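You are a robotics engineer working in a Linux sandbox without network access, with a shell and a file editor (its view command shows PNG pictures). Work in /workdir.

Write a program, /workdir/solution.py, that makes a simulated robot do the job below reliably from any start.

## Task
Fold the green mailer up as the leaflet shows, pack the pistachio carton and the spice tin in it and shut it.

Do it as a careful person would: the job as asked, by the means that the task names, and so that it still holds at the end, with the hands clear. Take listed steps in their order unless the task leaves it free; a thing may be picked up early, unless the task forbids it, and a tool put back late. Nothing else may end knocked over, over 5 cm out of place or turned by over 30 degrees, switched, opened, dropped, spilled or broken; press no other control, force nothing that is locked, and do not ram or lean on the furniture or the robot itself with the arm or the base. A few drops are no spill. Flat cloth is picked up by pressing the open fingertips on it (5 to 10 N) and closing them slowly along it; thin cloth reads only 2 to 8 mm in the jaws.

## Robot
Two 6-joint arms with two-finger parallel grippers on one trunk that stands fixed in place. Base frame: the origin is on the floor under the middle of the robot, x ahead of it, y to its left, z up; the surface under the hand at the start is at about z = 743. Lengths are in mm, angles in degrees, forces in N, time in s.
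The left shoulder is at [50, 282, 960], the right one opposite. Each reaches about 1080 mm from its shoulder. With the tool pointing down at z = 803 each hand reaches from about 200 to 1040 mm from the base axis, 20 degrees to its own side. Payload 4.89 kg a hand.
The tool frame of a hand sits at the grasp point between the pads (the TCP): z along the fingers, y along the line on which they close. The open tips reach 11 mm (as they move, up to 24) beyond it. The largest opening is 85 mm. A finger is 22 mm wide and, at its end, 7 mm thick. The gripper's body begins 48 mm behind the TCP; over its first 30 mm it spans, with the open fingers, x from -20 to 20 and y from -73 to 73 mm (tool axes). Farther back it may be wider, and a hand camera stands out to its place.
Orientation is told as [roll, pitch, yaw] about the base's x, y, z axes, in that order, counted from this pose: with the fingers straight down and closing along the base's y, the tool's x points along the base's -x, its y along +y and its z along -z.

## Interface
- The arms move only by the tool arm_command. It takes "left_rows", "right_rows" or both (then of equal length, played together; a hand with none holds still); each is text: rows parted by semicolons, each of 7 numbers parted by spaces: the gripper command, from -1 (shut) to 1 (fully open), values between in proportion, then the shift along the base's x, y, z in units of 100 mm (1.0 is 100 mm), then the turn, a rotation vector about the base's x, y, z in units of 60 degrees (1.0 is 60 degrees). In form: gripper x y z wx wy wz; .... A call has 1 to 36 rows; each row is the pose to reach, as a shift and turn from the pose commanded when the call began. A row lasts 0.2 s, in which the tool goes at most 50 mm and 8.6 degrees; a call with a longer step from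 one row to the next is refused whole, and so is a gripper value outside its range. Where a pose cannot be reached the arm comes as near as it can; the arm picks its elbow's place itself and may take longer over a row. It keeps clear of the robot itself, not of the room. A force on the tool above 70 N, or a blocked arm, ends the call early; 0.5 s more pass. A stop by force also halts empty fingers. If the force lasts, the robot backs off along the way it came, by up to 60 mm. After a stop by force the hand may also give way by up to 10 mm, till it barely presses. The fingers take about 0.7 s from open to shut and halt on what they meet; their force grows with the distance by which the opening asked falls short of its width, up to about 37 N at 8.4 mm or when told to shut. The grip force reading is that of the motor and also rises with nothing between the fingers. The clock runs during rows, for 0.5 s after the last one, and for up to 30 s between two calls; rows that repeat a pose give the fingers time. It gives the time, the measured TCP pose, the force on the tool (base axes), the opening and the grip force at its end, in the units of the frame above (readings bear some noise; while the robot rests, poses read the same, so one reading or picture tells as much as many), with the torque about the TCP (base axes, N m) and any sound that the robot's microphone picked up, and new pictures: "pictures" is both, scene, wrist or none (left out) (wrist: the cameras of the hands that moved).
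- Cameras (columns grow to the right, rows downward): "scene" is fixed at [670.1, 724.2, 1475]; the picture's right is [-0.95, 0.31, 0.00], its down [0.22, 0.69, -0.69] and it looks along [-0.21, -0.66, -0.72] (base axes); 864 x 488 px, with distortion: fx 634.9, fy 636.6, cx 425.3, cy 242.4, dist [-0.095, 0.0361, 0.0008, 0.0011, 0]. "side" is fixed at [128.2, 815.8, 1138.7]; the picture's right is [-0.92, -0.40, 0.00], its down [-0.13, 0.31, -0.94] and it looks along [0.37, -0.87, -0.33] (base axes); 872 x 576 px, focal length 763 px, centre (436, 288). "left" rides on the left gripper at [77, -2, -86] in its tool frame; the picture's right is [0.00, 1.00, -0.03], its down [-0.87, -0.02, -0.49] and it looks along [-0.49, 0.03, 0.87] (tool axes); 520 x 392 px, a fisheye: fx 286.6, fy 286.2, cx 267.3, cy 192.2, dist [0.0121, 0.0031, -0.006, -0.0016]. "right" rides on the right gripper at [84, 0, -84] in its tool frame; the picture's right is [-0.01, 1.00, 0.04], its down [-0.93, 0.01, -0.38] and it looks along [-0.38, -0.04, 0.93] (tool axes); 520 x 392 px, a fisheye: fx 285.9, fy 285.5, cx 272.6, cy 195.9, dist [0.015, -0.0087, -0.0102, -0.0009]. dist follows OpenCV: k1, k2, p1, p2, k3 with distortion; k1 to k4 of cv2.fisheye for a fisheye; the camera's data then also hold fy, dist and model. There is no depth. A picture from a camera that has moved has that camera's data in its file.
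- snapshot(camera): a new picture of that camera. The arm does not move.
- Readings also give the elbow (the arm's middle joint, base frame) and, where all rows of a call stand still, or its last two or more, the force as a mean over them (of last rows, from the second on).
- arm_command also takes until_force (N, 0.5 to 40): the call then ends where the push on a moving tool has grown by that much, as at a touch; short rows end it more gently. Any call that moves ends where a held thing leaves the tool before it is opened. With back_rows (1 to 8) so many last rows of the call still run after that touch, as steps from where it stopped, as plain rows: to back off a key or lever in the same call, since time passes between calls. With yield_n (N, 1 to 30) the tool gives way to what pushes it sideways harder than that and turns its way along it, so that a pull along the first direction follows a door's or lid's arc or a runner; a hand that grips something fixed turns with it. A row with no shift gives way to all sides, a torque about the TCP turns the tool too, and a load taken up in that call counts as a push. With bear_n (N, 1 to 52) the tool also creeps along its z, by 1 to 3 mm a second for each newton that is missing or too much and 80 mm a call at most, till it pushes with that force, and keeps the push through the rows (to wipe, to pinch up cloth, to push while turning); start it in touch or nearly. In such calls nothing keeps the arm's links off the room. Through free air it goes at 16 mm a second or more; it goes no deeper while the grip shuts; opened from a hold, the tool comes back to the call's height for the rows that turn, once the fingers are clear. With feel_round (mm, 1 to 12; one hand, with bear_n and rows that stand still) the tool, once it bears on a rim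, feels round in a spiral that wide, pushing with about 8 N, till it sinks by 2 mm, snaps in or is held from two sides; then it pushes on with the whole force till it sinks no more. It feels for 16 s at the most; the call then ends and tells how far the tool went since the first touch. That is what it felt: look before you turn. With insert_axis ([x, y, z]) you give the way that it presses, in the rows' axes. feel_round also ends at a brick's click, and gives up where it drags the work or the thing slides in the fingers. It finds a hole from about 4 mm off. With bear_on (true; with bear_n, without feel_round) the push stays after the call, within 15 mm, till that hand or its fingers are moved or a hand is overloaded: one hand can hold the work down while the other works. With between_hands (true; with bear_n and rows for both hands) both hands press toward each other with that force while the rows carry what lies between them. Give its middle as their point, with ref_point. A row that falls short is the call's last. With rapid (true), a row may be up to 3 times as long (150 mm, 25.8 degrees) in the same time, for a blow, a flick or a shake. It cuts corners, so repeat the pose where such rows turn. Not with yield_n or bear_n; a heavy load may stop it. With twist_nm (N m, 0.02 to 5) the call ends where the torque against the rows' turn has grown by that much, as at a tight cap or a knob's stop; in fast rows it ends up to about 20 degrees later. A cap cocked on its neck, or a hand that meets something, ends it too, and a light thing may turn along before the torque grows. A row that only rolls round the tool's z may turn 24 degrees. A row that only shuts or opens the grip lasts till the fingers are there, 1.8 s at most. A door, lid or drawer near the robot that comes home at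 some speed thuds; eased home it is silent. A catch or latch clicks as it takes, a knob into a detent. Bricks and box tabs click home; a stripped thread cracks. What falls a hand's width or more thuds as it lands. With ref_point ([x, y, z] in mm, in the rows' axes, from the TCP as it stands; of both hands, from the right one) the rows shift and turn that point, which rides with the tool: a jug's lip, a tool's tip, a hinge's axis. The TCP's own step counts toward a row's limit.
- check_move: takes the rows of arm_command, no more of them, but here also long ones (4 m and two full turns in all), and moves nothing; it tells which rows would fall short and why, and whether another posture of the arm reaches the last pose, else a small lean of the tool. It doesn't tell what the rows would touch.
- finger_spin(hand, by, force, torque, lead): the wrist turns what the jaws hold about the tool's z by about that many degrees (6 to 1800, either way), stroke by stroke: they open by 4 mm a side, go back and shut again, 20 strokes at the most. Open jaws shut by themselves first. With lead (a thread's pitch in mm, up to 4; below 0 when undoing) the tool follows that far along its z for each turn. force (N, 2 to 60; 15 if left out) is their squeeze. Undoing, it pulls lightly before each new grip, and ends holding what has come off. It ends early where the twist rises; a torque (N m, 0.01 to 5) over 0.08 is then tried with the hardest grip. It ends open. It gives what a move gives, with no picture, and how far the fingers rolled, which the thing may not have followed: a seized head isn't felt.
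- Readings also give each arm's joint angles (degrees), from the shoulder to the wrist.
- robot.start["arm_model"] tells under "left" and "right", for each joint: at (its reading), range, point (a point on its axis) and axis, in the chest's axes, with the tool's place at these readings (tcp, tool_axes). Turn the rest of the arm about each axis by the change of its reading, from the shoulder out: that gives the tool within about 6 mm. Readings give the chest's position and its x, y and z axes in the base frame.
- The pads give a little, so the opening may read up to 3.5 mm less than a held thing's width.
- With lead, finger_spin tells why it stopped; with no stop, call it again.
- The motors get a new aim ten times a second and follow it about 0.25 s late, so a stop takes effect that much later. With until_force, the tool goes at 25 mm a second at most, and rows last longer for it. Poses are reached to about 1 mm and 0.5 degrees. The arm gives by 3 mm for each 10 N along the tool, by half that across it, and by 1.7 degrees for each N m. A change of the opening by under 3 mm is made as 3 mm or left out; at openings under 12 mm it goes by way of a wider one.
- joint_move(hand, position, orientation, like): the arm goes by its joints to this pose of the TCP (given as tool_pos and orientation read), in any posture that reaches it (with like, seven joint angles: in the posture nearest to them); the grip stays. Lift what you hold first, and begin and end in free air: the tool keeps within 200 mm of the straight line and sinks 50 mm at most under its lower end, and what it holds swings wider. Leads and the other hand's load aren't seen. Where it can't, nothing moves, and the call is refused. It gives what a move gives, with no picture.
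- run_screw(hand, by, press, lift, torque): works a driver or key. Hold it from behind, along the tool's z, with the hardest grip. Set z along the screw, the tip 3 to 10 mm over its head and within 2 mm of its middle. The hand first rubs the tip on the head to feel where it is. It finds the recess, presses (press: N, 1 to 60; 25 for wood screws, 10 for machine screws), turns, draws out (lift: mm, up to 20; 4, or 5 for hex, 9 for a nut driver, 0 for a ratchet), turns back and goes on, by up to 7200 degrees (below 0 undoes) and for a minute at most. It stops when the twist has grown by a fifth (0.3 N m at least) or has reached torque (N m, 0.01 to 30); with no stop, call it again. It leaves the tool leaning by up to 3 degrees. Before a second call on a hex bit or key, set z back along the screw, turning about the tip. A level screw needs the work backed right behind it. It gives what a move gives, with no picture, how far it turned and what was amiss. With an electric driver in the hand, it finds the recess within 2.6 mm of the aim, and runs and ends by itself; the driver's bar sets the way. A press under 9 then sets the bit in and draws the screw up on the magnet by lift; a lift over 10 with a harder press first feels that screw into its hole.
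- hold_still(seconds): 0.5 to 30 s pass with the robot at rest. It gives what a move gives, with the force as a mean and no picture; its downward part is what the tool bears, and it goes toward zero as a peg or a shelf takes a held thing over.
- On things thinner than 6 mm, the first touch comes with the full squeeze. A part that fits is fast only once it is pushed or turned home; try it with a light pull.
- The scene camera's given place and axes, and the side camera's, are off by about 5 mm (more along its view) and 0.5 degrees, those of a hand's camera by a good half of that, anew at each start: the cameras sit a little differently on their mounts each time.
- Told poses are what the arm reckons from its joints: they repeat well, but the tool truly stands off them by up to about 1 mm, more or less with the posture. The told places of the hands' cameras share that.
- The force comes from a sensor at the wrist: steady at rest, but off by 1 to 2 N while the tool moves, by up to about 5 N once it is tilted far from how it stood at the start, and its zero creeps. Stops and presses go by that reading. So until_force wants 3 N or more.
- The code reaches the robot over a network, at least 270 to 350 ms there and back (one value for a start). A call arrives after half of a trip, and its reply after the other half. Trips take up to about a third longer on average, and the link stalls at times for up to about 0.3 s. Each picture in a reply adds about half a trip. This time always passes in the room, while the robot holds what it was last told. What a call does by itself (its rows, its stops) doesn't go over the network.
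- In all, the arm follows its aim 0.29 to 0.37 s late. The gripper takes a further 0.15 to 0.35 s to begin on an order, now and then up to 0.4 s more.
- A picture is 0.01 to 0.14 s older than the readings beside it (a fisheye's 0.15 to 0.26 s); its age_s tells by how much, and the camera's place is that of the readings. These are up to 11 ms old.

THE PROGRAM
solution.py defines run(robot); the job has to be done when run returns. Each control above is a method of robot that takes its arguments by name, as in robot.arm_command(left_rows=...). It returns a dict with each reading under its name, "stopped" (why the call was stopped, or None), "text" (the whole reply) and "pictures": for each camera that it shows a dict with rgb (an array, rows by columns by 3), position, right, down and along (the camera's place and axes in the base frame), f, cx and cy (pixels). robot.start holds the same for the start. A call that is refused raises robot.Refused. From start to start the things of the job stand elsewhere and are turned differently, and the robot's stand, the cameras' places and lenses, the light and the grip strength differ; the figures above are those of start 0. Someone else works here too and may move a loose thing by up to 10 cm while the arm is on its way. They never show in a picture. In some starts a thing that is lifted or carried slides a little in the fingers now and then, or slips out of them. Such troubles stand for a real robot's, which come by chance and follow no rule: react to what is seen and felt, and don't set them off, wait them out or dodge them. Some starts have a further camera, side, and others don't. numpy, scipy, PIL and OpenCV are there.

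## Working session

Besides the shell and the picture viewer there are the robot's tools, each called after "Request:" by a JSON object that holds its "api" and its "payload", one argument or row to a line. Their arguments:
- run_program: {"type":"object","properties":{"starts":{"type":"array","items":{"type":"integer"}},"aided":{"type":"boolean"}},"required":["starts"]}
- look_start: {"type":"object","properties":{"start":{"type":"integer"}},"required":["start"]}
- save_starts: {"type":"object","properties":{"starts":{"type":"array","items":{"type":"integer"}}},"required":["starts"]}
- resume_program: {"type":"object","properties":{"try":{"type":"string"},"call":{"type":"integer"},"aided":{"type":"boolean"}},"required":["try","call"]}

Start 0 reads:
t: 0.0
left_tool_pos: [624.1, 243.1, 1007.8]
left_orientation: [0.0, 0.1, 0.0]
left_wrist_force: [0.0, 0.0, 0.0]
left_ft_torque: [0.0, 0.0, 0.0]
left_grip_width: 85.3
left_gripper_force: 0.0
left_joint angles: [4.3, 14.1, 0.0, 94.1, 108.1, 90.0, 4.3]
left_elbow: [162.9, 405.2, 1372.1]
right_tool_pos: [689.2, -276.0, 1043.9]
right_orientation: [0.0, -0.1, 0.1]
right_wrist_force: [0.0, 0.0, 0.0]
right_ft_torque: [0.0, 0.0, 0.0]
right_grip_width: 85.3
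right_gripper_force: 0.2
right_joint angles: [0.9, 20.1, 0.0, 80.7, 100.9, 90.0, 0.8]
right_elbow: [206.1, -411.0, 1359.0]
chest position: [-0.3, 0.2, 959.9]
chest axes: [[1.0, 0.0, 0.0], [0.0, 1.0, 0.0], [0.0, 0.0, 1.0]]
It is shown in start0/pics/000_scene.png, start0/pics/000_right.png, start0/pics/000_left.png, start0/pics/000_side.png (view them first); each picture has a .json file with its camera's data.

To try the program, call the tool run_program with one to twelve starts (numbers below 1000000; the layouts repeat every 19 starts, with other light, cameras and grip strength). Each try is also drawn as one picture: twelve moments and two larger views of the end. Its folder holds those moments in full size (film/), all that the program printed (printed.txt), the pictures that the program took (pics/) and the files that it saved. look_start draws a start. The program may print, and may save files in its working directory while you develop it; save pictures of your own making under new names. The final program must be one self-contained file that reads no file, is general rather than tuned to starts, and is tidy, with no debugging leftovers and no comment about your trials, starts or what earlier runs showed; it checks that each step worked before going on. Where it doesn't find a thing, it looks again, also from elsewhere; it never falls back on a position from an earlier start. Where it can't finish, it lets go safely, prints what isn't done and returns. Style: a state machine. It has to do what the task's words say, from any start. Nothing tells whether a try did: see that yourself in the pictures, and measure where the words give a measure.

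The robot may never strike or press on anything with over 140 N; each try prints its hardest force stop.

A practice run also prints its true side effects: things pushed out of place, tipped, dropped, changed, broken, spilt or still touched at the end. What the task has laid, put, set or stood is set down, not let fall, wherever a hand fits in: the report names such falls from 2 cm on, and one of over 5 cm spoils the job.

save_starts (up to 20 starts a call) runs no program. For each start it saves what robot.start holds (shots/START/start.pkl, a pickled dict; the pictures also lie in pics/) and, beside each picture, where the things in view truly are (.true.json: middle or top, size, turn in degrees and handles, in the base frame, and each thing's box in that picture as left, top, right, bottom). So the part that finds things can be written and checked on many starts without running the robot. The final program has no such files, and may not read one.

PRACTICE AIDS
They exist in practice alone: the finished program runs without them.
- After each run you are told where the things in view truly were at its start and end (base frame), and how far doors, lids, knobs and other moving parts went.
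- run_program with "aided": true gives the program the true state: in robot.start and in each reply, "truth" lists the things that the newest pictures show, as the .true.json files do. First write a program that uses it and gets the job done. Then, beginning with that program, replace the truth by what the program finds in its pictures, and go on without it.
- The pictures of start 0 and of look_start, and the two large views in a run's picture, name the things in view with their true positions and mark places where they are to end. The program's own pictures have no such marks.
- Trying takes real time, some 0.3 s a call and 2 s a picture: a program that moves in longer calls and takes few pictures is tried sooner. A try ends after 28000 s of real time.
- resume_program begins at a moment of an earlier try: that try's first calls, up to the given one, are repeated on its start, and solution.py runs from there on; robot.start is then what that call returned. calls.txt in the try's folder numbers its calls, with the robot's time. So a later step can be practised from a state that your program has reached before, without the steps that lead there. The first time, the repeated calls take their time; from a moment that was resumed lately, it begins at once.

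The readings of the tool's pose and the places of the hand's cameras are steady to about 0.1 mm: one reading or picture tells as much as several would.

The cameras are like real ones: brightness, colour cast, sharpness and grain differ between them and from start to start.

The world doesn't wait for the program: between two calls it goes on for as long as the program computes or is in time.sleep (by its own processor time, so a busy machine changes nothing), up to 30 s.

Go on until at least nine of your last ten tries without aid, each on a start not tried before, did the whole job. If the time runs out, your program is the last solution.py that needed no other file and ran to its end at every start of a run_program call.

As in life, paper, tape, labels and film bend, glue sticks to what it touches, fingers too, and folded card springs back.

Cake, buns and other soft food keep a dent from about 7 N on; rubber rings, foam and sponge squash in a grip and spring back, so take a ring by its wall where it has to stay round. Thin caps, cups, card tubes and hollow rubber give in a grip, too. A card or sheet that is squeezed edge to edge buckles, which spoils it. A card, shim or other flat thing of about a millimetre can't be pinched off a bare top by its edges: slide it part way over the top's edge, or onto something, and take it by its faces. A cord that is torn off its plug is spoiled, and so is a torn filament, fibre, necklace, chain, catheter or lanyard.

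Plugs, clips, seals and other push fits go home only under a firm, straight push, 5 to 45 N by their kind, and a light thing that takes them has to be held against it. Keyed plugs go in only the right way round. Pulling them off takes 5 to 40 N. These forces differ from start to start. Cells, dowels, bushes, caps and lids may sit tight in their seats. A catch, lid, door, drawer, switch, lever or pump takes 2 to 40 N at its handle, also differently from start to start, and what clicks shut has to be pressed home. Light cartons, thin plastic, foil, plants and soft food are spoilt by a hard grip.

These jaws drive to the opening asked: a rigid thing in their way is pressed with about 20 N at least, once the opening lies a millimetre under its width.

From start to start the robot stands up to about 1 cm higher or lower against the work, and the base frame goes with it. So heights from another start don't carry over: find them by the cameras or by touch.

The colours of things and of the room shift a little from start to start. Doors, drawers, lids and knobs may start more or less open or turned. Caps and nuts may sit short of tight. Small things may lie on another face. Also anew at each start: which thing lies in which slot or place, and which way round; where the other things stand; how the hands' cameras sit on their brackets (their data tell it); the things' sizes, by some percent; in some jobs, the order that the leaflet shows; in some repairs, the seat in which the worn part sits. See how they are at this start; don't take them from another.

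```bash
cd /workdir && ls -laR . | head -50 && cat start0/pics/*.json
```

```text
.:
total 16
drwxr-xr-x  4 agent agent 4096 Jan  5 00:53 .
drwxr-xr-x 22 root  root  4096 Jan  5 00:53 ..
drwxr-xr-x  2 agent agent 4096 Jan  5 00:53 pics
drwxr-xr-x  3 agent agent 4096 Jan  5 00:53 start0

./pics:
total 8
drwxr-xr-x 2 agent agent 4096 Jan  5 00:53 .
drwxr-xr-x 4 agent agent 4096 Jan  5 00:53 ..

./start0:
total 12
drwxr-xr-x 3 agent agent 4096 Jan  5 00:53 .
drwxr-xr-x 4 agent agent 4096 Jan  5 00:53 ..
drwxr-xr-x 2 agent agent 4096 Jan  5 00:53 pics

./start0/pics:
total 1932
drwxr-xr-x 2 agent agent   4096 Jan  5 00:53 .
drwxr-xr-x 3 agent agent   4096 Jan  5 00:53 ..
-rw-r--r-- 1 agent agent    270 Jan  1  1970 000_left.json
-rw-r--r-- 1 agent agent 279227 Jan  1  1970 000_left.png
-rw-r--r-- 1 agent agent    273 Jan  1  1970 000_right.json
-rw-r--r-- 1 agent agent 325497 Jan  1  1970 000_right.png
-rw-r--r-- 1 agent agent    273 Jan  1  1970 000_scene.json
-rw-r--r-- 1 agent agent 583736 Jan  1  1970 000_scene.png
-rw-r--r-- 1 agent agent    197 Jan  1  1970 000_side.json
-rw-r--r-- 1 agent agent 756580 Jan  1  1970 000_side.png
{"position": [547.4, 240.8, 1094.2], "right": [-0.0006, 0.9995, 0.0294], "down": [0.8733, -0.0138, 0.487], "along": [0.4873, 0.026, -0.8729], "f": 286.6, "cx": 267.3, "cy": 192.2, "fy": 286.2, "dist": [0.0121, 0.0031, -0.006, -0.0016], "model": "fisheye", "age_s": 0.23}{"position": [605.1, -275.6, 1127.3], "right": [0.0059, 0.9993, -0.037], "down": [0.9257, 0.0085, 0.3782], "along": [0.3782, -0.0364, -0.925], "f": 285.9, "cx": 272.6, "cy": 195.9, "fy": 285.5, "dist": [0.015, -0.0087, -0.0102, -0.0009], "model": "fisheye", "age_s": 0.206}{"position": [670.1, 724.2, 1475.0], "right": [-0.9516, 0.3073, 0.0], "down": [0.2227, 0.6895, -0.6892], "along":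 [-0.2118, -0.6558, -0.7246], "f": 634.9, "cx": 425.3, "cy": 242.4, "fy": 636.6, "dist": [-0.095, 0.0361, 0.0008, 0.0011, 0], "model": "radial", "age_s": 0.042}{"position": [128.2, 815.8, 1138.7], "right": [-0.9185, -0.3954, 0.0], "down": [-0.1323, 0.3072, -0.9424], "along": [0.3727, -0.8656, -0.3345], "f": 762.8, "cx": 436.0, "cy": 288.0, "age_s": 0.035}
```

View /workdir/start0/pics/000_scene.png

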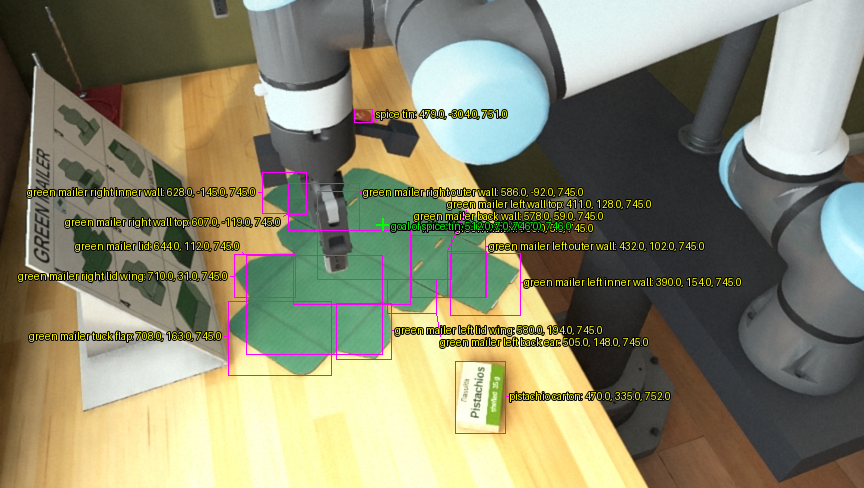

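View /workdir/start0/pics/000_right.png

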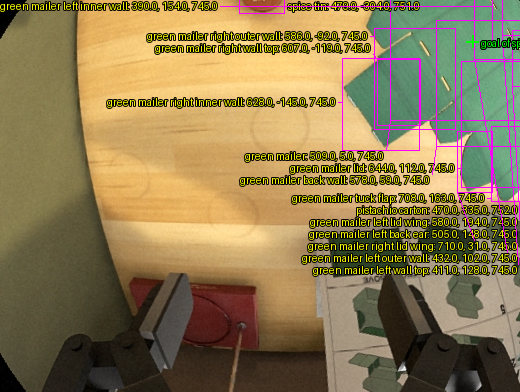

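View /workdir/start0/pics/000_left.png

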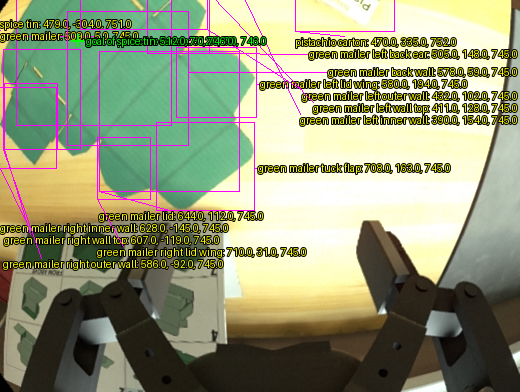

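View /workdir/start0/pics/000_side.png

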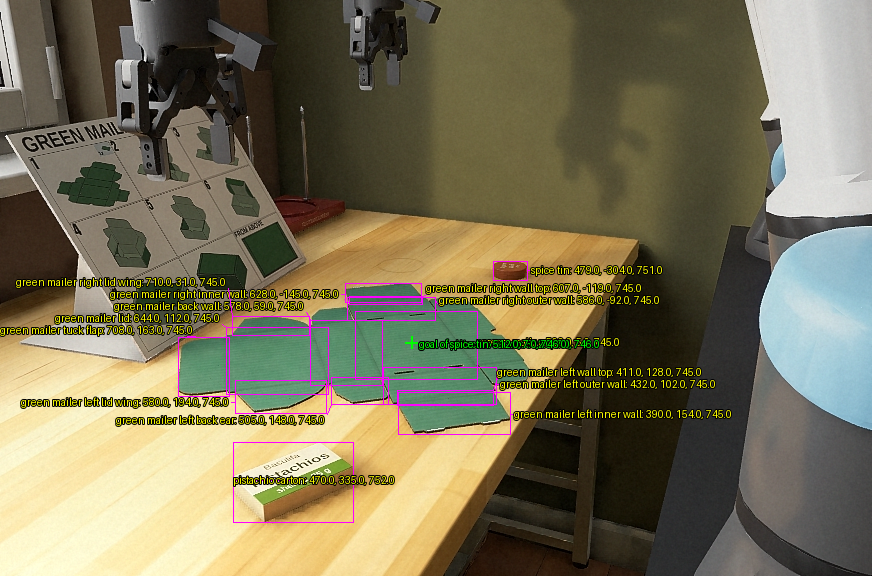

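Request:
{"api": "save_starts", "payload": {
  "starts": [0,1,2,3,4,5,6,7,8,9,10,11,12,13,14,15,16,17,18]
}}

```text
shots/0: start.pkl, pics/000_scene.true.json, pics/000_right.true.json, pics/000_left.true.json, pics/000_side.true.json
shots/1: start.pkl, pics/000_scene.true.json, pics/000_right.true.json, pics/000_left.true.json, pics/000_side.true.json
shots/2: start.pkl, pics/000_scene.true.json, pics/000_right.true.json, pics/000_left.true.json, pics/000_side.true.json
shots/3: start.pkl, pics/000_scene.true.json, pics/000_right.true.json, pics/000_left.true.json, pics/000_side.true.json
shots/4: start.pkl, pics/000_scene.true.json, pics/000_right.true.json, pics/000_left.true.json, pics/000_side.true.json
shots/5: start.pkl, pics/000_scene.true.json, pics/000_right.true.json, pics/000_left.true.json, pics/000_side.true.json
shots/6: start.pkl, pics/000_scene.true.json, pics/000_right.true.json, pics/000_left.true.json, pics/000_side.true.json
shots/7: start.pkl, pics/000_scene.true.json, pics/000_right.true.json, pics/000_left.true.json, pics/000_side.true.json
shots/8: start.pkl, pics/000_scene.true.json, pics/000_right.true.json, pics/000_left.true.json, pics/000_side.true.json
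shots/9: start.pkl, pics/000_scene.true.json, pics/000_right.true.json, pics/000_left.true.json, pics/000_side.true.json
shots/10: start.pkl, pics/000_scene.true.json, pics/000_right.true.json, pics/000_left.true.json, pics/000_side.true.json
shots/11: start.pkl, pics/000_scene.true.json, pics/000_right.true.json, pics/000_left.true.json, pics/000_side.true.json
shots/12: start.pkl, pics/000_scene.true.json, pics/000_right.true.json, pics/000_left.true.json, pics/000_side.true.json
shots/13: start.pkl, pics/000_scene.true.json, pics/000_right.true.json, pics/000_left.true.json, pics/000_side.true.json
shots/14: start.pkl, pics/000_scene.true.json, pics/000_right.true.json, pics/000_left.true.json, pics/000_side.true.json
shots/15: start.pkl, pics/000_scene.true.json, pics/000_right.true.json, pics/000_left.true.json, pics/000_side.true.json
shots/16: start.pkl, pics/000_scene.true.json, pics/000_right.true.json, pics/000_left.true.json, pics/000_side.true.json
shots/17: start.pkl, pics/000_scene.true.json, pics/000_right.true.json, pics/000_left.true.json, pics/000_side.true.json
shots/18: start.pkl, pics/000_scene.true.json, pics/000_right.true.json, pics/000_left.true.json, pics/000_side.true.json
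```

```bash
cd /workdir && ls shots/0 shots/0/pics; cat shots/0/pics/000_scene.true.json; nproc; free -g; python3 -c "
import pickle
s=pickle.load(open('shots/0/start.pkl','rb'))
for k,v in s.items():
    if k=='pictures':
        for c,p in v.items(): print(c,{a:(b.shape if a=='rgb' else b) for a,b in p.items()})
    else: print(k,v)
"; pip list 2>/dev/null
```

```text
shots/0:
pics
start.pkl

shots/0/pics:
000_left.json
000_left.png
000_left.true.json
000_right.json
000_right.png
000_right.true.json
000_scene.json
000_scene.png
000_scene.true.json
000_side.json
000_side.png
000_side.true.json
{"time_s": 0.0, "things": [{"name": "green mailer", "centre": [509.0, 5.0, 745.0], "size": [186.0, 113.0, 3.0], "yaw": -52.0, "tilt": 0, "foot_top_z": [743.0, 746.0], "box": [317, 191, 451, 279]}, {"name": "pistachio carton", "centre": [470.0, 335.0, 752.0], "size": [88.0, 54.0, 17.0], "yaw": -117.0, "tilt": 0, "foot_top_z": [743.0, 761.0], "box": [455, 361, 505, 433]}, {"name": "green mailer inside", "top": [512.0, 7.0, 746.0], "size": [142.0, 86.0], "yaw": -52.0}, {"name": "spice tin", "centre": [479.0, -304.0, 751.0], "size": [55.0, 55.0, 16.0], "yaw": -77.0, "tilt": 0, "foot_top_z": [743.0, 759.0], "box": [354, 109, 372, 122]}, {"name": "green mailer left lid wing", "centre": [580.0, 194.0, 745.0], "handles": [[575.0, 218.0, 745.0]], "moves": "turns", "axis": [0.78, 0.62, 0.0], "pivot": [592.0, 175.0, 745.0], "now": 0.0, "shut_open": [90.0, 0.0], "box": [336, 303, 391, 359]}, {"name": "green mailer tuck flap", "centre": [708.0, 163.0, 745.0], "handles": [[723.0, 175.0, 745.0]], "moves": "turns", "axis": [0.62, -0.78, 0.0], "pivot": [687.0, 146.0, 745.0], "now": -0.0, "shut_open": [90.0, 0.0], "box": [228, 301, 331, 375]}, {"name": "green mailer lid", "centre": [644.0, 112.0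, 745.0], "moves": "turns", "axis": [0.62, -0.78, 0.0], "pivot": [601.0, 78.0, 745.0], "now": -0.0, "shut_open": [90.0, 0.0], "box": [246, 255, 382, 354]}, {"name": "green mailer left back ear", "centre": [505.0, 148.0, 745.0], "handles": [[490.0, 161.0, 745.0]], "moves": "turns", "axis": [0.78, 0.62, 0.0], "pivot": [522.0, 130.0, 745.0], "now": 0.0, "shut_open": [90.0, 0.0], "box": [387, 279, 436, 313]}, {"name": "green mailer back wall", "centre": [578.0, 59.0, 745.0], "moves": "turns", "axis": [0.62, -0.78, 0.0], "pivot": [553.0, 40.0, 745.0], "now": -0.0, "shut_open": [90.0, 0.0], "box": [293, 230, 410, 304]}, {"name": "green mailer right inner wall", "centre": [628.0, -145.0, 745.0], "handles": [[642.0, -162.0, 745.0]], "moves": "turns", "axis": [-0.78, -0.62, 0.0], "pivot": [609.0, -121.0, 745.0], "now": 0.0, "shut_open": [90.0, 0.0], "box": [262, 172, 306, 213]}, {"name": "green mailer right wall top", "centre": [607.0, -119.0, 745.0], "moves": "turns", "axis": [-0.78, -0.62, 0.0], "pivot": [605.0, -116.0, 745.0], "now": 0.0, "shut_open": [90.0, 0.0], "box": [287, 197, 306, 214]}, {"name": "green mailer right lid wing", "centre": [710.0, 31.0, 745.0], "handles": [[732.0, 21.0, 745.0]], "moves": "turns", "axis": [-0.78, -0.62, 0.0], "pivot": [694.0, 47.0, 745.0], "now": 0.0, "shut_open": [90.0, 0.0], "box": [234, 254, 295, 297]}, {"name": "green mailer left outer wall", "centre": [432.0, 102.0, 745.0], "moves": "turns", "axis": [0.78, 0.62, 0.0], "pivot": [451.0, 78.0, 745.0], "now": -0.0, "shut_open": [90.0, 0.0], "box": [411, 235, 485, 297]}, {"name": "green mailer left wall top", "centre": [411.0, 128.0, 745.0], "moves": "turns", "axis": [0.78, 0.62, 0.0], "pivot": [413.0, 126.0, 745.0], "now": 0.0, "shut_open": [90.0, 0.0], "box": [447, 251, 486, 297]}, {"name":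 "green mailer left inner wall", "centre": [390.0, 154.0, 745.0], "handles": [[377.0, 172.0, 745.0]], "moves": "turns", "axis": [0.78, 0.62, 0.0], "pivot": [409.0, 131.0, 745.0], "now": 0.0, "shut_open": [90.0, 0.0], "box": [450, 253, 520, 315]}, {"name": "green mailer right outer wall", "centre": [586.0, -92.0, 745.0], "moves": "turns", "axis": [-0.78, -0.62, 0.0], "pivot": [567.0, -68.0, 745.0], "now": -0.0, "shut_open": [90.0, 0.0], "box": [288, 183, 359, 230]}]}2
               total        used        free      shared  buff/cache   available
Mem:               3           0           3           0           0           3
Swap:              0           0           0
stopped None
text t: 0.0
left_tool_pos: [624.1, 243.1, 1007.8]
left_orientation: [0.0, 0.1, 0.0]
left_wrist_force: [0.0, 0.0, 0.0]
left_ft_torque: [0.0, 0.0, 0.0]
left_grip_width: 85.3
left_gripper_force: 0.0
left_joint angles: [4.3, 14.1, 0.0, 94.1, 108.1, 90.0, 4.3]
left_elbow: [162.9, 405.2, 1372.1]
right_tool_pos: [689.2, -276.0, 1043.9]
right_orientation: [0.0, -0.1, 0.1]
right_wrist_force: [0.0, 0.0, 0.0]
right_ft_torque: [0.0, 0.0, 0.0]
right_grip_width: 85.3
right_gripper_force: 0.2
right_joint angles: [0.9, 20.1, 0.0, 80.7, 100.9, 90.0, 0.8]
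right_elbow: [206.1, -411.0, 1359.0]
chest position: [-0.3, 0.2, 959.9]
chest axes: [[1.0, 0.0, 0.0], [0.0, 1.0, 0.0], [0.0, 0.0, 1.0]]
t 0.0
left_tool_pos [624.1, 243.1, 1007.8]
left_orientation [0.0, 0.1, 0.0]
left_wrist_force [0.0, 0.0, 0.0]
left_ft_torque [0.0, 0.0, 0.0]
left_grip_width 85.3
left_gripper_force 0.0
left_joint angles [4.3, 14.1, 0.0, 94.1, 108.1, 90.0, 4.3]
left_elbow [162.9, 405.2, 1372.1]
right_tool_pos [689.2, -276.0, 1043.9]
right_orientation [0.0, -0.1, 0.1]
right_wrist_force [0.0, 0.0, 0.0]
right_ft_torque [0.0, 0.0, 0.0]
right_grip_width 85.3
right_gripper_force 0.2
right_joint angles [0.9, 20.1, 0.0, 80.7, 100.9, 90.0, 0.8]
right_elbow [206.1, -411.0, 1359.0]
chest position [-0.3, 0.2, 959.9]
chest axes [[1.0, 0.0, 0.0], [0.0, 1.0, 0.0], [0.0, 0.0, 1.0]]
scene {'position': array([ 670.1,  724.2, 1475. ]), 'right': array([-0.9516,  0.3073,  0.    ]), 'down': array([ 0.2227,  0.6895, -0.6892]), 'along': array([-0.2118, -0.6558, -0.7246]), 'f': 634.9, 'cx': 425.3, 'cy': 242.4, 'fy': 636.6, 'dist': array([-0.095 ,  0.0361,  0.0008,  0.0011,  0.    ]), 'model': 'radial', 'age_s': 0.042, 'rgb': (488, 864, 3)}
right {'position': array([ 605.1, -275.6, 1127.3]), 'right': array([ 0.0059,  0.9993, -0.037 ]), 'down': array([0.9257, 0.0085, 0.3782]), 'along': array([ 0.3782, -0.0364, -0.925 ]), 'f': 285.9, 'cx': 272.6, 'cy': 195.9, 'fy': 285.5, 'dist': array([ 0.015 , -0.0087, -0.0102, -0.0009]), 'model': 'fisheye', 'age_s': 0.206, 'rgb': (392, 520, 3)}
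left {'position': array([ 547.4,  240.8, 1094.2]), 'right': array([-6.000e-04,  9.995e-01,  2.940e-02]), 'down': array([ 0.8733, -0.0138,  0.487 ]), 'along': array([ 0.4873,  0.026 , -0.8729]), 'f': 286.6, 'cx': 267.3, 'cy': 192.2, 'fy': 286.2, 'dist': array([ 0.0121,  0.0031, -0.006 , -0.0016]), 'model': 'fisheye', 'age_s': 0.23, 'rgb': (392, 520, 3)}
side {'position': array([ 128.2,  815.8, 1138.7]), 'right': array([-0.9185, -0.3954,  0.    ]), 'down': array([-0.1323,  0.3072, -0.9424]), 'along': array([ 0.3727, -0.8656, -0.3345]), 'f': 762.8, 'cx': 436.0, 'cy': 288.0, 'age_s': 0.035, 'rgb': (576, 872, 3)}
arm_model {'left': {'at': [4.33, 14.12, 0.0, 94.06, 108.12, 90.0, 4.32], 'range': [[-170.0, 170.0], [-95.0, 112.0], [0.0, 0.0], [2.0, 164.0], [-66.0, 273.0], [-170.0, 170.0], [-175.0, 175.0]], 'point': [[60.0, 420.0, 0.0], [49.6, 282.4, 0.0], [49.6, 282.4, 0.0], [162.9, 405.2, 412.2], [534.2, 377.1, 289.9], [524.7, 250.4, 289.9], [624.3, 242.9, 189.8]], 'axis': [[0.0, 0.0, -1.0], [0.0755, 0.9971, 0.0], [0.0, 0.0, 0.0], [0.0755, 0.9971, 0.0], [-0.0755, -0.9971, 0.0], [0.9971, -0.0755, -0.0011], [0.0011, -0.0001, 1.0]], 'slides': [False, False, False, False, False, False, False], 'tcp': [624.1, 242.9, 47.7], 'tool_axes': [[-1.0, 0.0001, 0.0011], [0.0001, 1.0, 0.0001], [-0.0011, 0.0001, -1.0]]}, 'right': {'at': [0.9, 20.06, 0.0, 80.72, 100.86, 89.99, 0.83], 'range': [[-170.0, 170.0], [-95.0, 112.0], [0.0, 0.0], [2.0, 164.0], [-66.0, 273.0], [-170.0, 170.0], [-175.0, 175.0]], 'point': [[60.0, -420.0, 0.0], [57.8, -282.0, 0.0], [57.8, -282.0, 0.0], [205.7, -410.7, 399.2], [590.7, -404.7, 325.8], [588.7, -277.7, 325.8], [688.8, -276.1, 225.9]], 'axis': [[0.0, 0.0, 1.0], [-0.0156, 0.9999, 0.0], [0.0, 0.0, 0.0], [-0.0156, 0.9999, 0.0], [0.0156, -0.9999, 0.0], [-0.9999, -0.0156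, -0.0012], [0.0012, 0.0003, -1.0]], 'slides': [False, False, False, False, False, False, False], 'tcp': [689.0, -276.1, 83.9], 'tool_axes': [[-1.0, -0.0012, -0.0012], [-0.0012, 1.0, 0.0003], [0.0012, 0.0003, -1.0]]}}
```

```bash
cd /workdir && mkdir -p v && python3 -c "
from PIL import Image
for cam in ['scene']:
  for part in range(3):
    W=Image.new('RGB',(864*2,488*4))
    for j,i in enumerate(range(part*8,min(19,part*8+8))):
        im=Image.open(f'shots/{i}/pics/000_{cam}.png'); print(i,im.size)
        W.paste(im.resize((864,488)),((j%2)*864,(j//2)*488))
    W.save(f'v/{cam}_{part}.png')
"
```

```text
0 (864, 488)
1 (864, 488)
2 (864, 488)
3 (864, 488)
4 (864, 488)
5 (864, 488)
6 (864, 488)
7 (864, 488)
8 (864, 488)
9 (864, 488)
10 (864, 488)
11 (864, 488)
12 (864, 488)
13 (864, 488)
14 (864, 488)
15 (864, 488)
16 (864, 488)
17 (864, 488)
18 (864, 488)
```

View /workdir/v/scene_0.png

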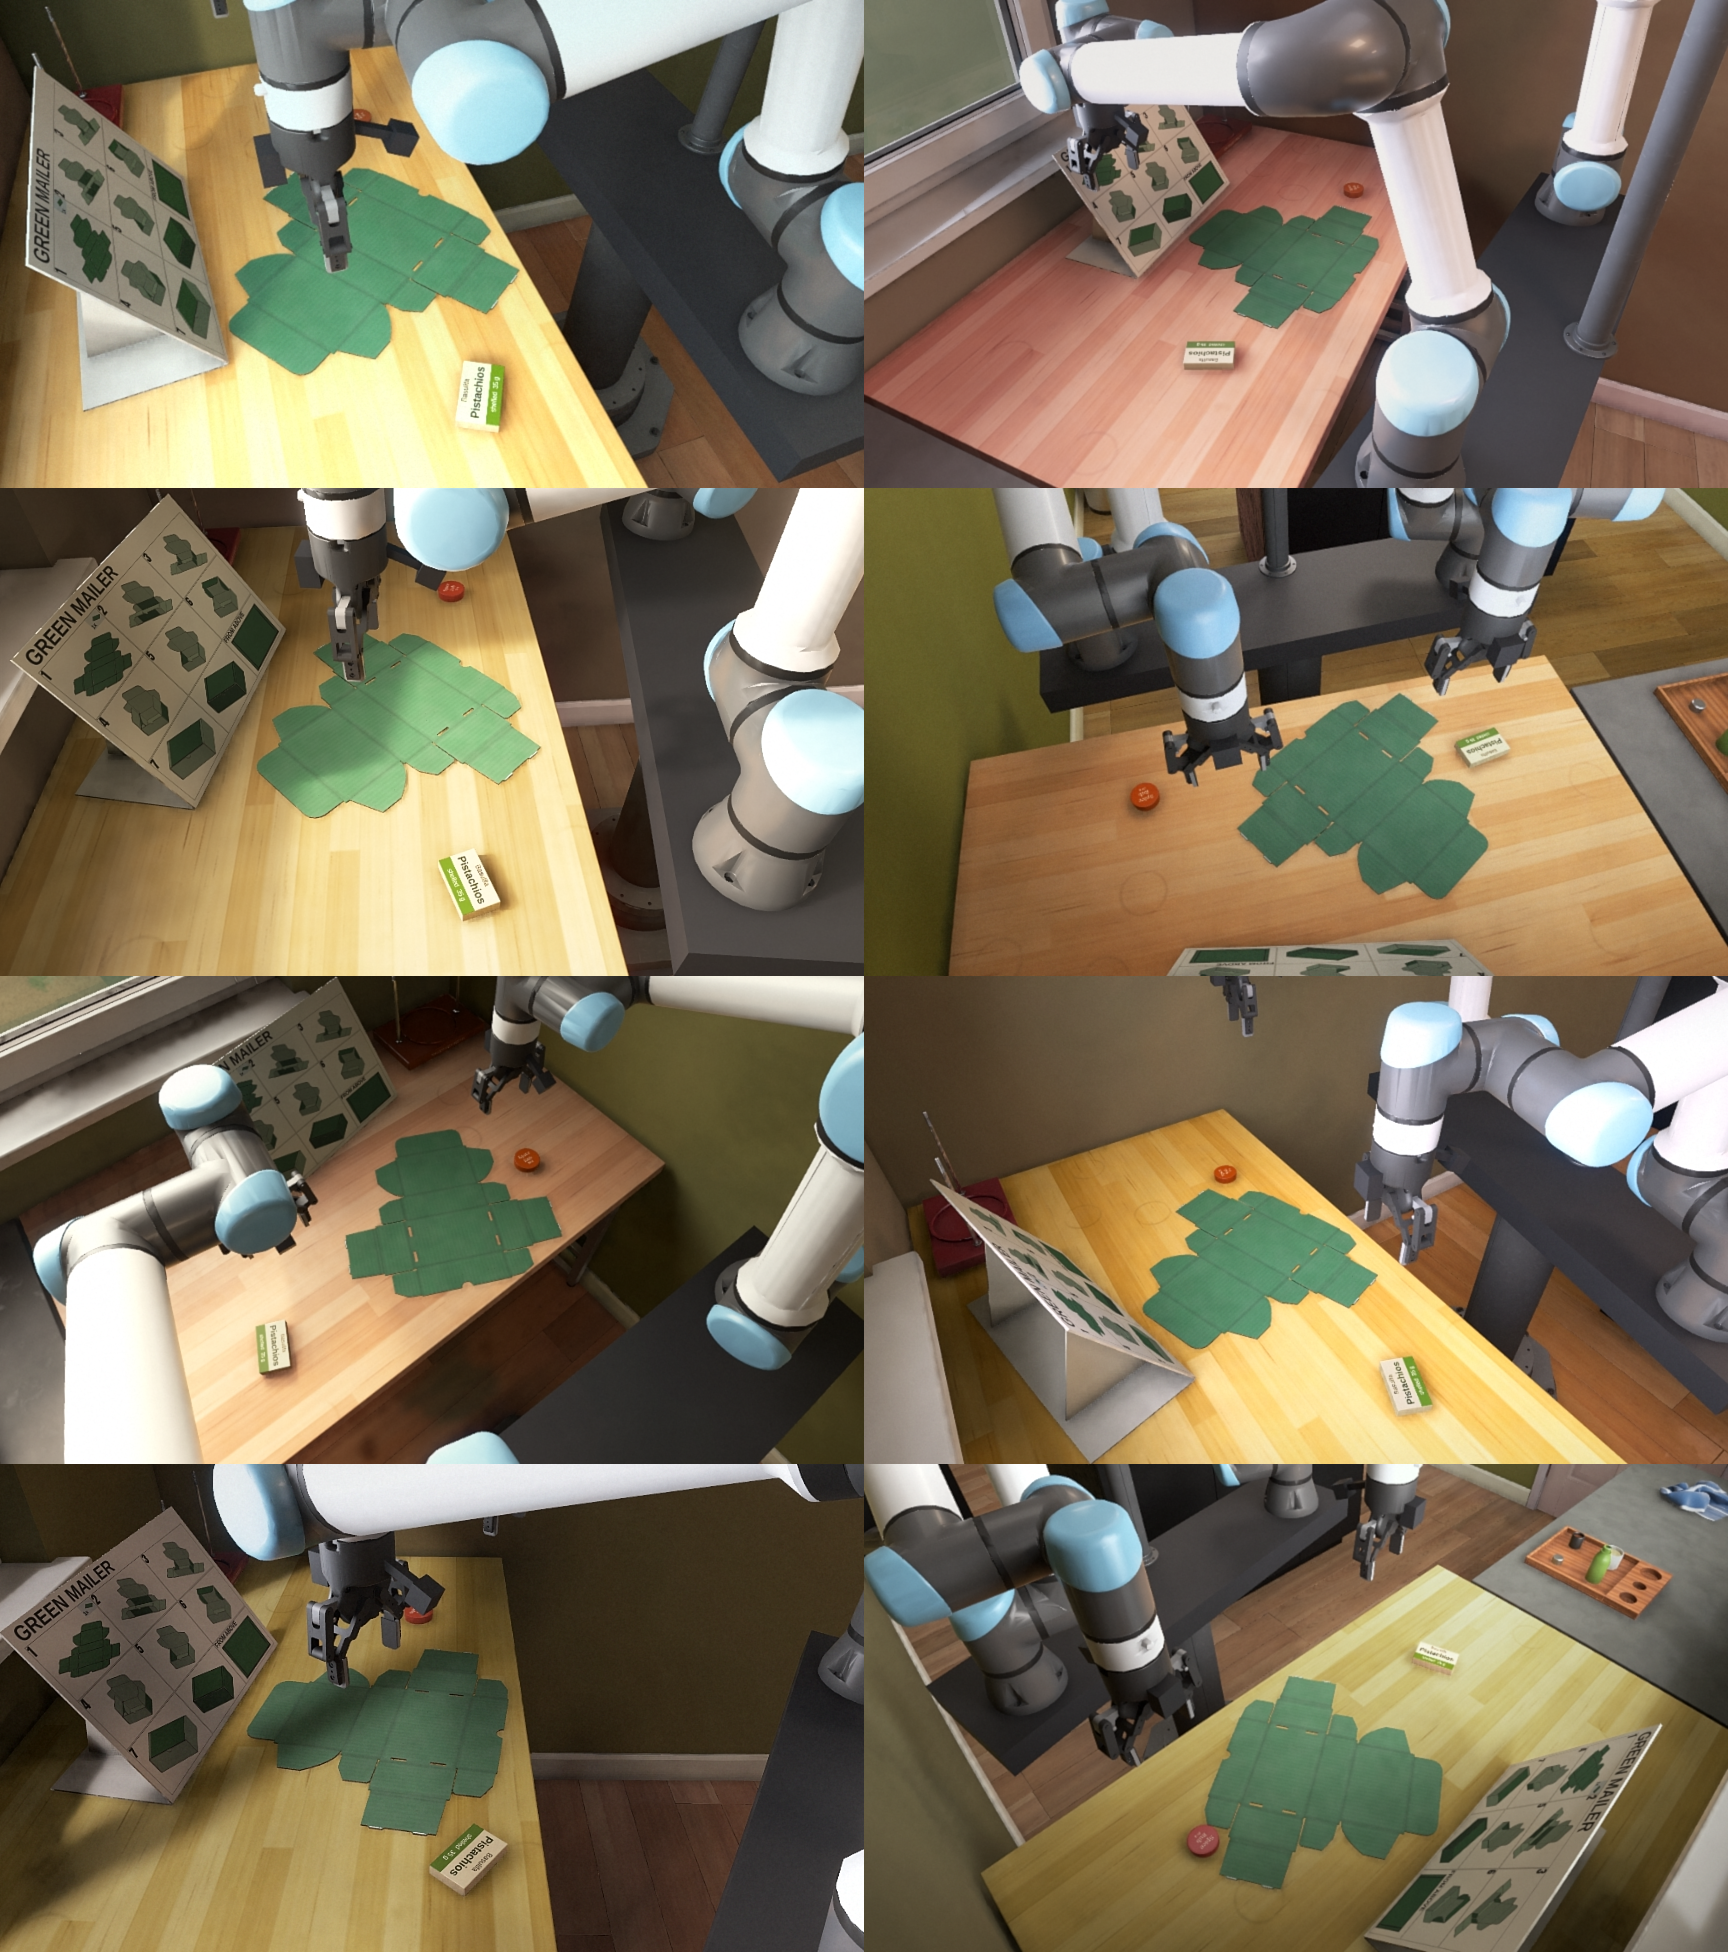

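```bash
cd /workdir && python3 -c "
import json,glob,pickle
for i in range(19):
    T={}
    for f in glob.glob(f'shots/{i}/pics/*.true.json'):
        for t in json.load(open(f))['things']: T[t['name']]=t
    s=pickle.load(open(f'shots/{i}/start.pkl','rb'))
    print(i,len(T),list(s['pictures']), s['left_tool_pos'], s['right_tool_pos'])
    for n in ['green mailer','green mailer inside','pistachio carton','spice tin']:
        t=T.get(n)
        if t: print('   ',n,t.get('centre',t.get('top')),t['size'],t['yaw'],t.get('foot_top_z'))
    print('    ',[n for n in T if not n.startswith('green')])
"; python3 -V; python3 -c "import cv2,scipy,numpy;print(cv2.__version__,scipy.__version__,numpy.__version__)"; python3 -c "import matplotlib"; python3 -c "import mujoco"
```

```text
0 16 ['scene', 'right', 'left', 'side'] [624.1, 243.1, 1007.8] [689.2, -276.0, 1043.9]
    green mailer [509.0, 5.0, 745.0] [186.0, 113.0, 3.0] -52.0 [743.0, 746.0]
    green mailer inside [512.0, 7.0, 746.0] [142.0, 86.0] -52.0 None
    pistachio carton [470.0, 335.0, 752.0] [88.0, 54.0, 17.0] -117.0 [743.0, 761.0]
    spice tin [479.0, -304.0, 751.0] [55.0, 55.0, 16.0] -77.0 [743.0, 759.0]
     ['pistachio carton', 'spice tin']
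1 16 ['scene', 'right', 'left', 'side'] [701.6, 327.4, 1038.9] [532.0, -176.4, 1077.2]
    green mailer [484.0, 28.0, 751.0] [186.0, 113.0, 3.0] -85.0 [750.0, 753.0]
    green mailer inside [488.0, 28.0, 753.0] [142.0, 86.0] -85.0 None
    pistachio carton [472.0, 373.0, 759.0] [88.0, 54.0, 18.0] 35.0 [750.0, 768.0]
    spice tin [543.0, -266.0, 758.0] [52.0, 52.0, 17.0] -43.0 [750.0, 767.0]
     ['pistachio carton', 'spice tin', 'mailer leaflet']
2 16 ['scene', 'right', 'left', 'side'] [548.1, 323.1, 1023.0] [553.7, -87.0, 1014.6]
    green mailer [521.0, 106.0, 741.0] [186.0, 113.0, 3.0] -39.0 [739.0, 742.0]
    green mailer inside [524.0, 109.0, 742.0] [142.0, 86.0] -39.0 None
    pistachio carton [414.0, 456.0, 748.0] [84.0, 52.0, 18.0] 116.0 [739.0, 757.0]
    spice tin [490.0, -195.0, 748.0] [53.0, 53.0, 17.0] -97.0 [739.0, 756.0]
     ['pistachio carton', 'spice tin']
3 16 ['scene', 'right', 'left', 'side'] [545.6, 129.1, 1045.7] [577.2, -229.8, 1012.4]
    green mailer [470.0, -15.0, 749.0] [186.0, 113.0, 3.0] -61.0 [747.0, 750.0]
    green mailer inside [473.0, -14.0, 750.0] [142.0, 86.0] -61.0 None
    pistachio carton [495.0, 254.0, 756.0] [90.0, 55.0, 18.0] -83.0 [747.0, 765.0]
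    spice tin [428.0, -381.0, 756.0] [51.0, 51.0, 18.0] -80.0 [747.0, 765.0]
     ['pistachio carton', 'spice tin']
4 16 ['scene', 'right', 'left', 'side'] [558.8, 240.6, 1018.4] [598.4, -235.3, 982.8]
    green mailer [524.0, -68.0, 743.0] [186.0, 113.0, 3.0] -113.0 [742.0, 745.0]
    green mailer inside [527.0, -69.0, 745.0] [142.0, 86.0] -113.0 None
    pistachio carton [527.0, 344.0, 750.0] [90.0, 56.0, 17.0] 158.0 [742.0, 758.0]
    spice tin [580.0, -315.0, 751.0] [58.0, 58.0, 18.0] -94.0 [742.0, 760.0]
     ['pistachio carton', 'spice tin']
5 16 ['scene', 'right', 'left', 'side'] [596.5, 247.6, 1004.4] [596.5, -362.9, 1076.4]
    green mailer [651.0, -68.0, 738.0] [186.0, 113.0, 3.0] -60.0 [736.0, 739.0]
    green mailer inside [655.0, -66.0, 739.0] [142.0, 86.0] -60.0 None
    pistachio carton [579.0, 325.0, 745.0] [89.0, 55.0, 18.0] -102.0 [736.0, 754.0]
    spice tin [668.0, -313.0, 745.0] [52.0, 52.0, 17.0] -85.0 [736.0, 753.0]
     ['pistachio carton', 'spice tin']
6 16 ['scene', 'right', 'left', 'side'] [595.4, 209.4, 995.9] [638.7, -194.3, 1019.7]
    green mailer [641.0, 20.0, 747.0] [186.0, 113.0, 3.0] -67.0 [746.0, 749.0]
    green mailer inside [644.0, 22.0, 749.0] [142.0, 86.0] -67.0 None
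    pistachio carton [449.0, 217.0, 754.0] [89.0, 55.0, 17.0] 83.0 [746.0, 763.0]
    spice tin [854.0, -258.0, 754.0] [59.0, 59.0, 16.0] -72.0 [746.0, 762.0]
     ['pistachio carton', 'spice tin']
7 16 ['scene', 'right', 'left', 'side'] [559.7, 26.3, 1040.6] [512.5, -427.2, 1018.2]
    green mailer [551.0, -234.0, 734.0] [186.0, 113.0, 3.0] -67.0 [733.0, 736.0]
    green mailer inside [555.0, -233.0, 736.0] [142.0, 86.0] -67.0 None
    pistachio carton [644.0, 173.0, 742.0] [88.0, 54.0, 18.0] 10.0 [733.0, 751.0]
    spice tin [534.0, -432.0, 741.0] [53.0, 53.0, 17.0] -92.0 [733.0, 749.0]
     ['pistachio carton', 'spice tin']
8 16 ['scene', 'right', 'left', 'side'] [555.0, 262.0, 1010.9] [623.4, -323.4, 992.7]
    green mailer [722.0, -55.0, 743.0] [186.0, 113.0, 3.0] -12.0 [742.0, 745.0]
    green mailer inside [723.0, -51.0, 745.0] [142.0, 86.0] -12.0 None
    pistachio carton [556.0, 238.0, 751.0] [92.0, 57.0, 18.0] -77.0 [742.0, 759.0]
    spice tin [821.0, -237.0, 751.0] [59.0, 59.0, 18.0] -49.0 [742.0, 760.0]
     ['pistachio carton', 'spice tin']
9 16 ['scene', 'right', 'left', 'side'] [579.1, 209.1, 1020.3] [716.0, -361.6, 1027.4]
    green mailer [445.0, -56.0, 748.0] [186.0, 113.0, 3.0] -73.0 [747.0, 750.0]
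    green mailer inside [448.0, -55.0, 750.0] [142.0, 86.0] -73.0 None
    pistachio carton [420.0, 210.0, 755.0] [87.0, 53.0, 16.0] -23.0 [747.0, 763.0]
    spice tin [411.0, -323.0, 756.0] [59.0, 59.0, 18.0] -85.0 [747.0, 765.0]
     ['pistachio carton', 'spice tin', 'mailer leaflet', 'press base']
10 16 ['scene', 'right', 'left', 'side'] [646.1, 414.1, 1068.3] [640.6, -86.6, 1002.9]
    green mailer [568.0, 137.0, 742.0] [186.0, 113.0, 3.0] -97.0 [740.0, 743.0]
    green mailer inside [572.0, 137.0, 743.0] [142.0, 86.0] -97.0 None
    pistachio carton [496.0, 505.0, 748.0] [83.0, 51.0, 16.0] -1.0 [740.0, 756.0]
    spice tin [695.0, -121.0, 748.0] [52.0, 52.0, 16.0] -62.0 [740.0, 757.0]
     ['pistachio carton', 'spice tin']
11 16 ['scene', 'right', 'left', 'side'] [539.5, 152.5, 1019.4] [524.3, -197.8, 1051.8]
    green mailer [662.0, -16.0, 735.0] [186.0, 113.0, 3.0] -126.0 [734.0, 737.0]
    green mailer inside [665.0, -19.0, 737.0] [142.0, 86.0] -126.0 None
    pistachio carton [696.0, 229.0, 742.0] [82.0, 50.0, 17.0] -67.0 [734.0, 751.0]
    spice tin [567.0, -338.0, 742.0] [59.0, 59.0, 16.0] -84.0 [734.0, 750.0]
     ['pistachio carton', 'spice tin']
12 16 ['scene', 'right', 'left', 'side'] [552.6, 94.4, 1079.0] [559.5, -562.9, 1083.5]
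    green mailer [529.0, -172.0, 747.0] [186.0, 113.0, 3.0] -106.0 [746.0, 749.0]
    green mailer inside [533.0, -173.0, 749.0] [142.0, 86.0] -106.0 None
    pistachio carton [583.0, 165.0, 754.0] [90.0, 55.0, 17.0] -34.0 [746.0, 762.0]
    spice tin [519.0, -479.0, 755.0] [55.0, 55.0, 18.0] -88.0 [746.0, 764.0]
     ['pistachio carton', 'spice tin']
13 16 ['scene', 'right', 'left', 'side'] [529.8, 183.1, 1083.9] [604.4, -274.9, 1007.2]
    green mailer [459.0, -42.0, 750.0] [186.0, 113.0, 3.0] -68.0 [749.0, 752.0]
    green mailer inside [463.0, -40.0, 752.0] [142.0, 86.0] -68.0 None
    pistachio carton [557.0, 253.0, 757.0] [85.0, 52.0, 16.0] -105.0 [749.0, 765.0]
    spice tin [472.0, -429.0, 758.0] [60.0, 60.0, 18.0] -113.0 [749.0, 767.0]
     ['pistachio carton', 'spice tin']
14 16 ['scene', 'right', 'left', 'side'] [469.7, -67.3, 1078.9] [486.7, -564.5, 1050.8]
    green mailer [419.0, -257.0, 737.0] [186.0, 113.0, 3.0] -55.0 [736.0, 739.0]
    green mailer inside [423.0, -255.0, 739.0] [142.0, 86.0] -55.0 None
    pistachio carton [513.0, 53.0, 745.0] [84.0, 52.0, 18.0] -99.0 [736.0, 754.0]
    spice tin [381.0, -501.0, 745.0] [55.0, 55.0, 17.0] -107.0 [736.0, 753.0]
     ['pistachio carton', 'spice tin']
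15 16 ['scene', 'right', 'left', 'side'] [625.7, 5.7, 982.4] [499.6, -468.4, 1064.0]
    green mailer [570.0, -206.0, 732.0] [186.0, 113.0, 3.0] -52.0 [730.0, 733.0]
    green mailer inside [573.0, -204.0, 733.0] [142.0, 86.0] -52.0 None
    pistachio carton [593.0, 144.0, 739.0] [84.0, 51.0, 16.0] 97.0 [730.0, 747.0]
    spice tin [492.0, -455.0, 739.0] [58.0, 58.0, 17.0] -104.0 [730.0, 748.0]
     ['pistachio carton', 'spice tin']
16 16 ['scene', 'right', 'left', 'side'] [640.2, 87.8, 1013.0] [585.1, -378.4, 1038.6]
    green mailer [526.0, -151.0, 750.0] [186.0, 113.0, 3.0] -119.0 [749.0, 752.0]
    green mailer inside [530.0, -152.0, 752.0] [142.0, 86.0] -119.0 None
    pistachio carton [536.0, 160.0, 757.0] [87.0, 54.0, 16.0] -110.0 [749.0, 765.0]
    spice tin [481.0, -437.0, 757.0] [60.0, 60.0, 17.0] -83.0 [749.0, 765.0]
     ['pistachio carton', 'spice tin']
17 16 ['scene', 'right', 'left', 'side'] [549.1, 112.8, 1063.3] [580.6, -489.7, 1035.3]
    green mailer [474.0, -129.0, 735.0] [186.0, 113.0, 3.0] -111.0 [733.0, 736.0]
    green mailer inside [478.0, -130.0, 736.0] [142.0, 86.0] -111.0 None
    pistachio carton [567.0, 176.0, 741.0] [87.0, 54.0, 17.0] 74.0 [733.0, 750.0]
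    spice tin [457.0, -425.0, 742.0] [59.0, 59.0, 17.0] -116.0 [733.0, 750.0]
     ['pistachio carton', 'spice tin']
18 16 ['scene', 'right', 'left', 'side'] [545.9, 126.8, 1021.6] [471.7, -413.6, 1017.3]
    green mailer [559.0, -179.0, 750.0] [186.0, 113.0, 3.0] -49.0 [748.0, 751.0]
    green mailer inside [562.0, -176.0, 751.0] [142.0, 86.0] -49.0 None
    pistachio carton [595.0, 188.0, 757.0] [89.0, 54.0, 17.0] -132.0 [748.0, 765.0]
    spice tin [558.0, -390.0, 757.0] [59.0, 59.0, 17.0] -99.0 [748.0, 765.0]
     ['pistachio carton', 'spice tin']
Python 3.13.15
4.12.0 1.16.1 2.3.5Traceback (most recent call last):
  File "<string>", line 1, in <module>
    import matplotlib
ModuleNotFoundError: No module named 'matplotlib'
```

```bash
cd /workdir && python3 -c "import mujoco; print(mujoco.__version__)"; python3 -c "
import pkgutil,sys
print(sorted(m.name for m in pkgutil.iter_modules() if m.name not in sys.stdlib_module_names))"; python3 -c "
import json,glob
for i in (1,9):
    T={}
    for f in glob.glob(f'shots/{i}/pics/*.true.json'):
        for t in json.load(open(f))['things']: T[t['name']]=t
    for n,t in T.items():
        if 'mailer ' not in n or 'leaflet' in n or 'front' in n or 'ear' in n: print(t)
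S=set()
for f in glob.glob(f'shots/*/pics/*.true.json'):
    for t in json.load(open(f))['things']: S.add(t['name'])
print(S)
"
```

```text
3.10.0
['OpenGL', 'PIL', '__hello__', '__phello__', '_ctypes_test', '_sysconfigdata__linux_x86_64-linux-gnu', '_testbuffer', '_testcapi', '_testclinic', '_testclinic_limited', '_testexternalinspection', '_testimportmultiple', '_testinternalcapi', '_testlimitedcapi', '_testmultiphase', '_testsinglephase', '_xxtestfuzz', 'absl', 'cv2', 'etils', 'fsspec', 'glfw', 'importlib_resources', 'mujoco', 'numpy', 'robot_link', 'scipy', 'test', 'typing_extensions', 'xxlimited', 'xxlimited_35', 'xxsubtype', 'zipp']
{'name': 'green mailer', 'centre': [484.0, 28.0, 751.0], 'size': [186.0, 113.0, 3.0], 'yaw': -85.0, 'tilt': 0, 'foot_top_z': [750.0, 753.0], 'box': [21, -15, 144, 102]}
{'name': 'pistachio carton', 'centre': [472.0, 373.0, 759.0], 'size': [88.0, 54.0, 18.0], 'yaw': 35.0, 'tilt': 0, 'foot_top_z': [750.0, 768.0], 'box': [252, -47, 330, 23]}
{'name': 'spice tin', 'centre': [543.0, -266.0, 758.0], 'size': [52.0, 52.0, 17.0], 'yaw': -43.0, 'tilt': 0, 'foot_top_z': [750.0, 767.0], 'box': [-17, 102, 3, 134]}
{'name': 'green mailer right back ear', 'centre': [578.0, -80.0, 751.0], 'handles': [[576.0, -100.0, 751.0]], 'moves': 'turns', 'axis': [-1.0, -0.08, 0.0], 'pivot': [578.0, -55.0, 751.0], 'now': 0.0, 'shut_open': [90.0, 0.0], 'box': [27, 93, 57, 131]}
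{'name': 'mailer leaflet', 'centre': [883.0, 101.0, 882.0], 'size': [420.0, 193.0, 265.0], 'yaw': -78.0, 'tilt': 0, 'foot_top_z': [750.0, 1015.0], 'box': [0, 180, 282, 436]}
{'name': 'green mailer right front ear', 'centre': [408.0, -94.0, 751.0], 'handles': [[413.0, -113.0, 751.0]], 'moves': 'turns', 'axis': [-1.0, -0.08, 0.0], 'pivot': [404.0, -69.0, 751.0], 'now': -0.0, 'shut_open': [90.0, 0.0], 'box': [15, 5, 52, 53]}
{'name': 'green mailer left back ear', 'centre': [560.0, 149.0, 751.0], 'handles': [[555.0, 168.0, 751.0]], 'moves': 'turns', 'axis': [1.0, 0.08, 0.0], 'pivot': [564.0, 124.0, 751.0], 'now': 0.0, 'shut_open': [90.0, 0.0], 'box': [118, 47, 163, 94]}
{'name': 'green mailer', 'centre': [445.0, -56.0, 748.0], 'size': [186.0, 113.0, 3.0], 'yaw': -73.0, 'tilt': 0, 'foot_top_z': [747.0, 750.0], 'box': [-2, -26, 145, 121]}
{'name': 'pistachio carton', 'centre': [420.0, 210.0, 755.0], 'size': [87.0, 53.0, 16.0], 'yaw': -23.0, 'tilt': 0, 'foot_top_z': [747.0, 763.0], 'box': [208, -33, 282, 43]}
{'name': 'spice tin', 'centre': [411.0, -323.0, 756.0], 'size': [59.0, 59.0, 18.0], 'yaw': -85.0, 'tilt': 0, 'foot_top_z': [747.0, 765.0], 'box': [-25, 71, -19, 86]}
{'name': 'green mailer left back ear', 'centre': [493.0, 79.0, 748.0], 'handles': [[483.0, 96.0, 748.0]], 'moves': 'turns', 'axis': [0.96, 0.29, 0.0], 'pivot': [502.0, 55.0, 748.0], 'now': 0.0, 'shut_open': [90.0, 0.0], 'box': [115, 38, 170, 94]}
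{'name': 'mailer leaflet', 'centre': [841.0, -86.0, 879.0], 'size': [420.0, 193.0, 265.0], 'yaw': -83.0, 'tilt': 0, 'foot_top_z': [747.0, 1012.0], 'box': [-34, 208, 220, 441]}
{'name': 'press base', 'centre': [959.0, -474.0, 874.0], 'size': [270.0, 173.0, 254.0], 'yaw': -88.0, 'tilt': 0, 'foot_top_z': [747.0, 1001.0], 'box': [-38, 249, 43, 392]}
{'spice tin', 'green mailer back wall', 'green mailer right wall top', 'pistachio carton', 'green mailer right front ear', 'mailer leaflet', 'green mailer left front ear', 'green mailer left lid wing', 'green mailer left back ear', 'green mailer right back ear', 'green mailer left outer wall', 'green mailer left inner wall', 'green mailer left wall top', 'green mailer right outer wall', 'green mailer front wall', 'green mailer lid', 'press base', 'green mailer right inner wall', 'green mailer tuck flap', 'green mailer', 'green mailer right lid wing', 'green mailer inside'}
```

Request:
{"api": "look_start", "payload": {
  "start": 1
}}

```text
t: 0.0
left_tool_pos: [701.6, 327.4, 1038.9]
left_orientation: [-0.1, -0.1, -0.1]
left_wrist_force: [0.0, 0.0, 0.0]
left_ft_torque: [0.0, 0.0, 0.0]
left_grip_width: 85.1
left_gripper_force: 0.0
left_joint angles: [-3.8, 20.5, 0.0, 80.8, 101.5, 89.9, -3.8]
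left_elbow: [209.2, 423.2, 1358.1]
right_tool_pos: [532.0, -176.4, 1077.2]
right_orientation: [0.0, 0.0, 0.0]
right_wrist_force: [0.0, 0.0, 0.0]
right_ft_torque: [0.0, 0.0, 0.0]
right_grip_width: 85.1
right_gripper_force: 0.0
right_joint angles: [12.7, 3.7, 0.0, 95.8, 99.6, 90.0, 12.7]
right_elbow: [85.0, -407.0, 1383.9]
chest position: [-0.1, -0.1, 959.9]
chest axes: [[1.0, -0.0004, 0.0], [0.0004, 1.0, 0.0], [0.0, 0.0, 1.0]]
pictures: runs/002_start1/pics/000_scene.png, runs/002_start1/pics/000_right.png, runs/002_start1/pics/000_left.png, runs/002_start1/pics/000_side.png
```

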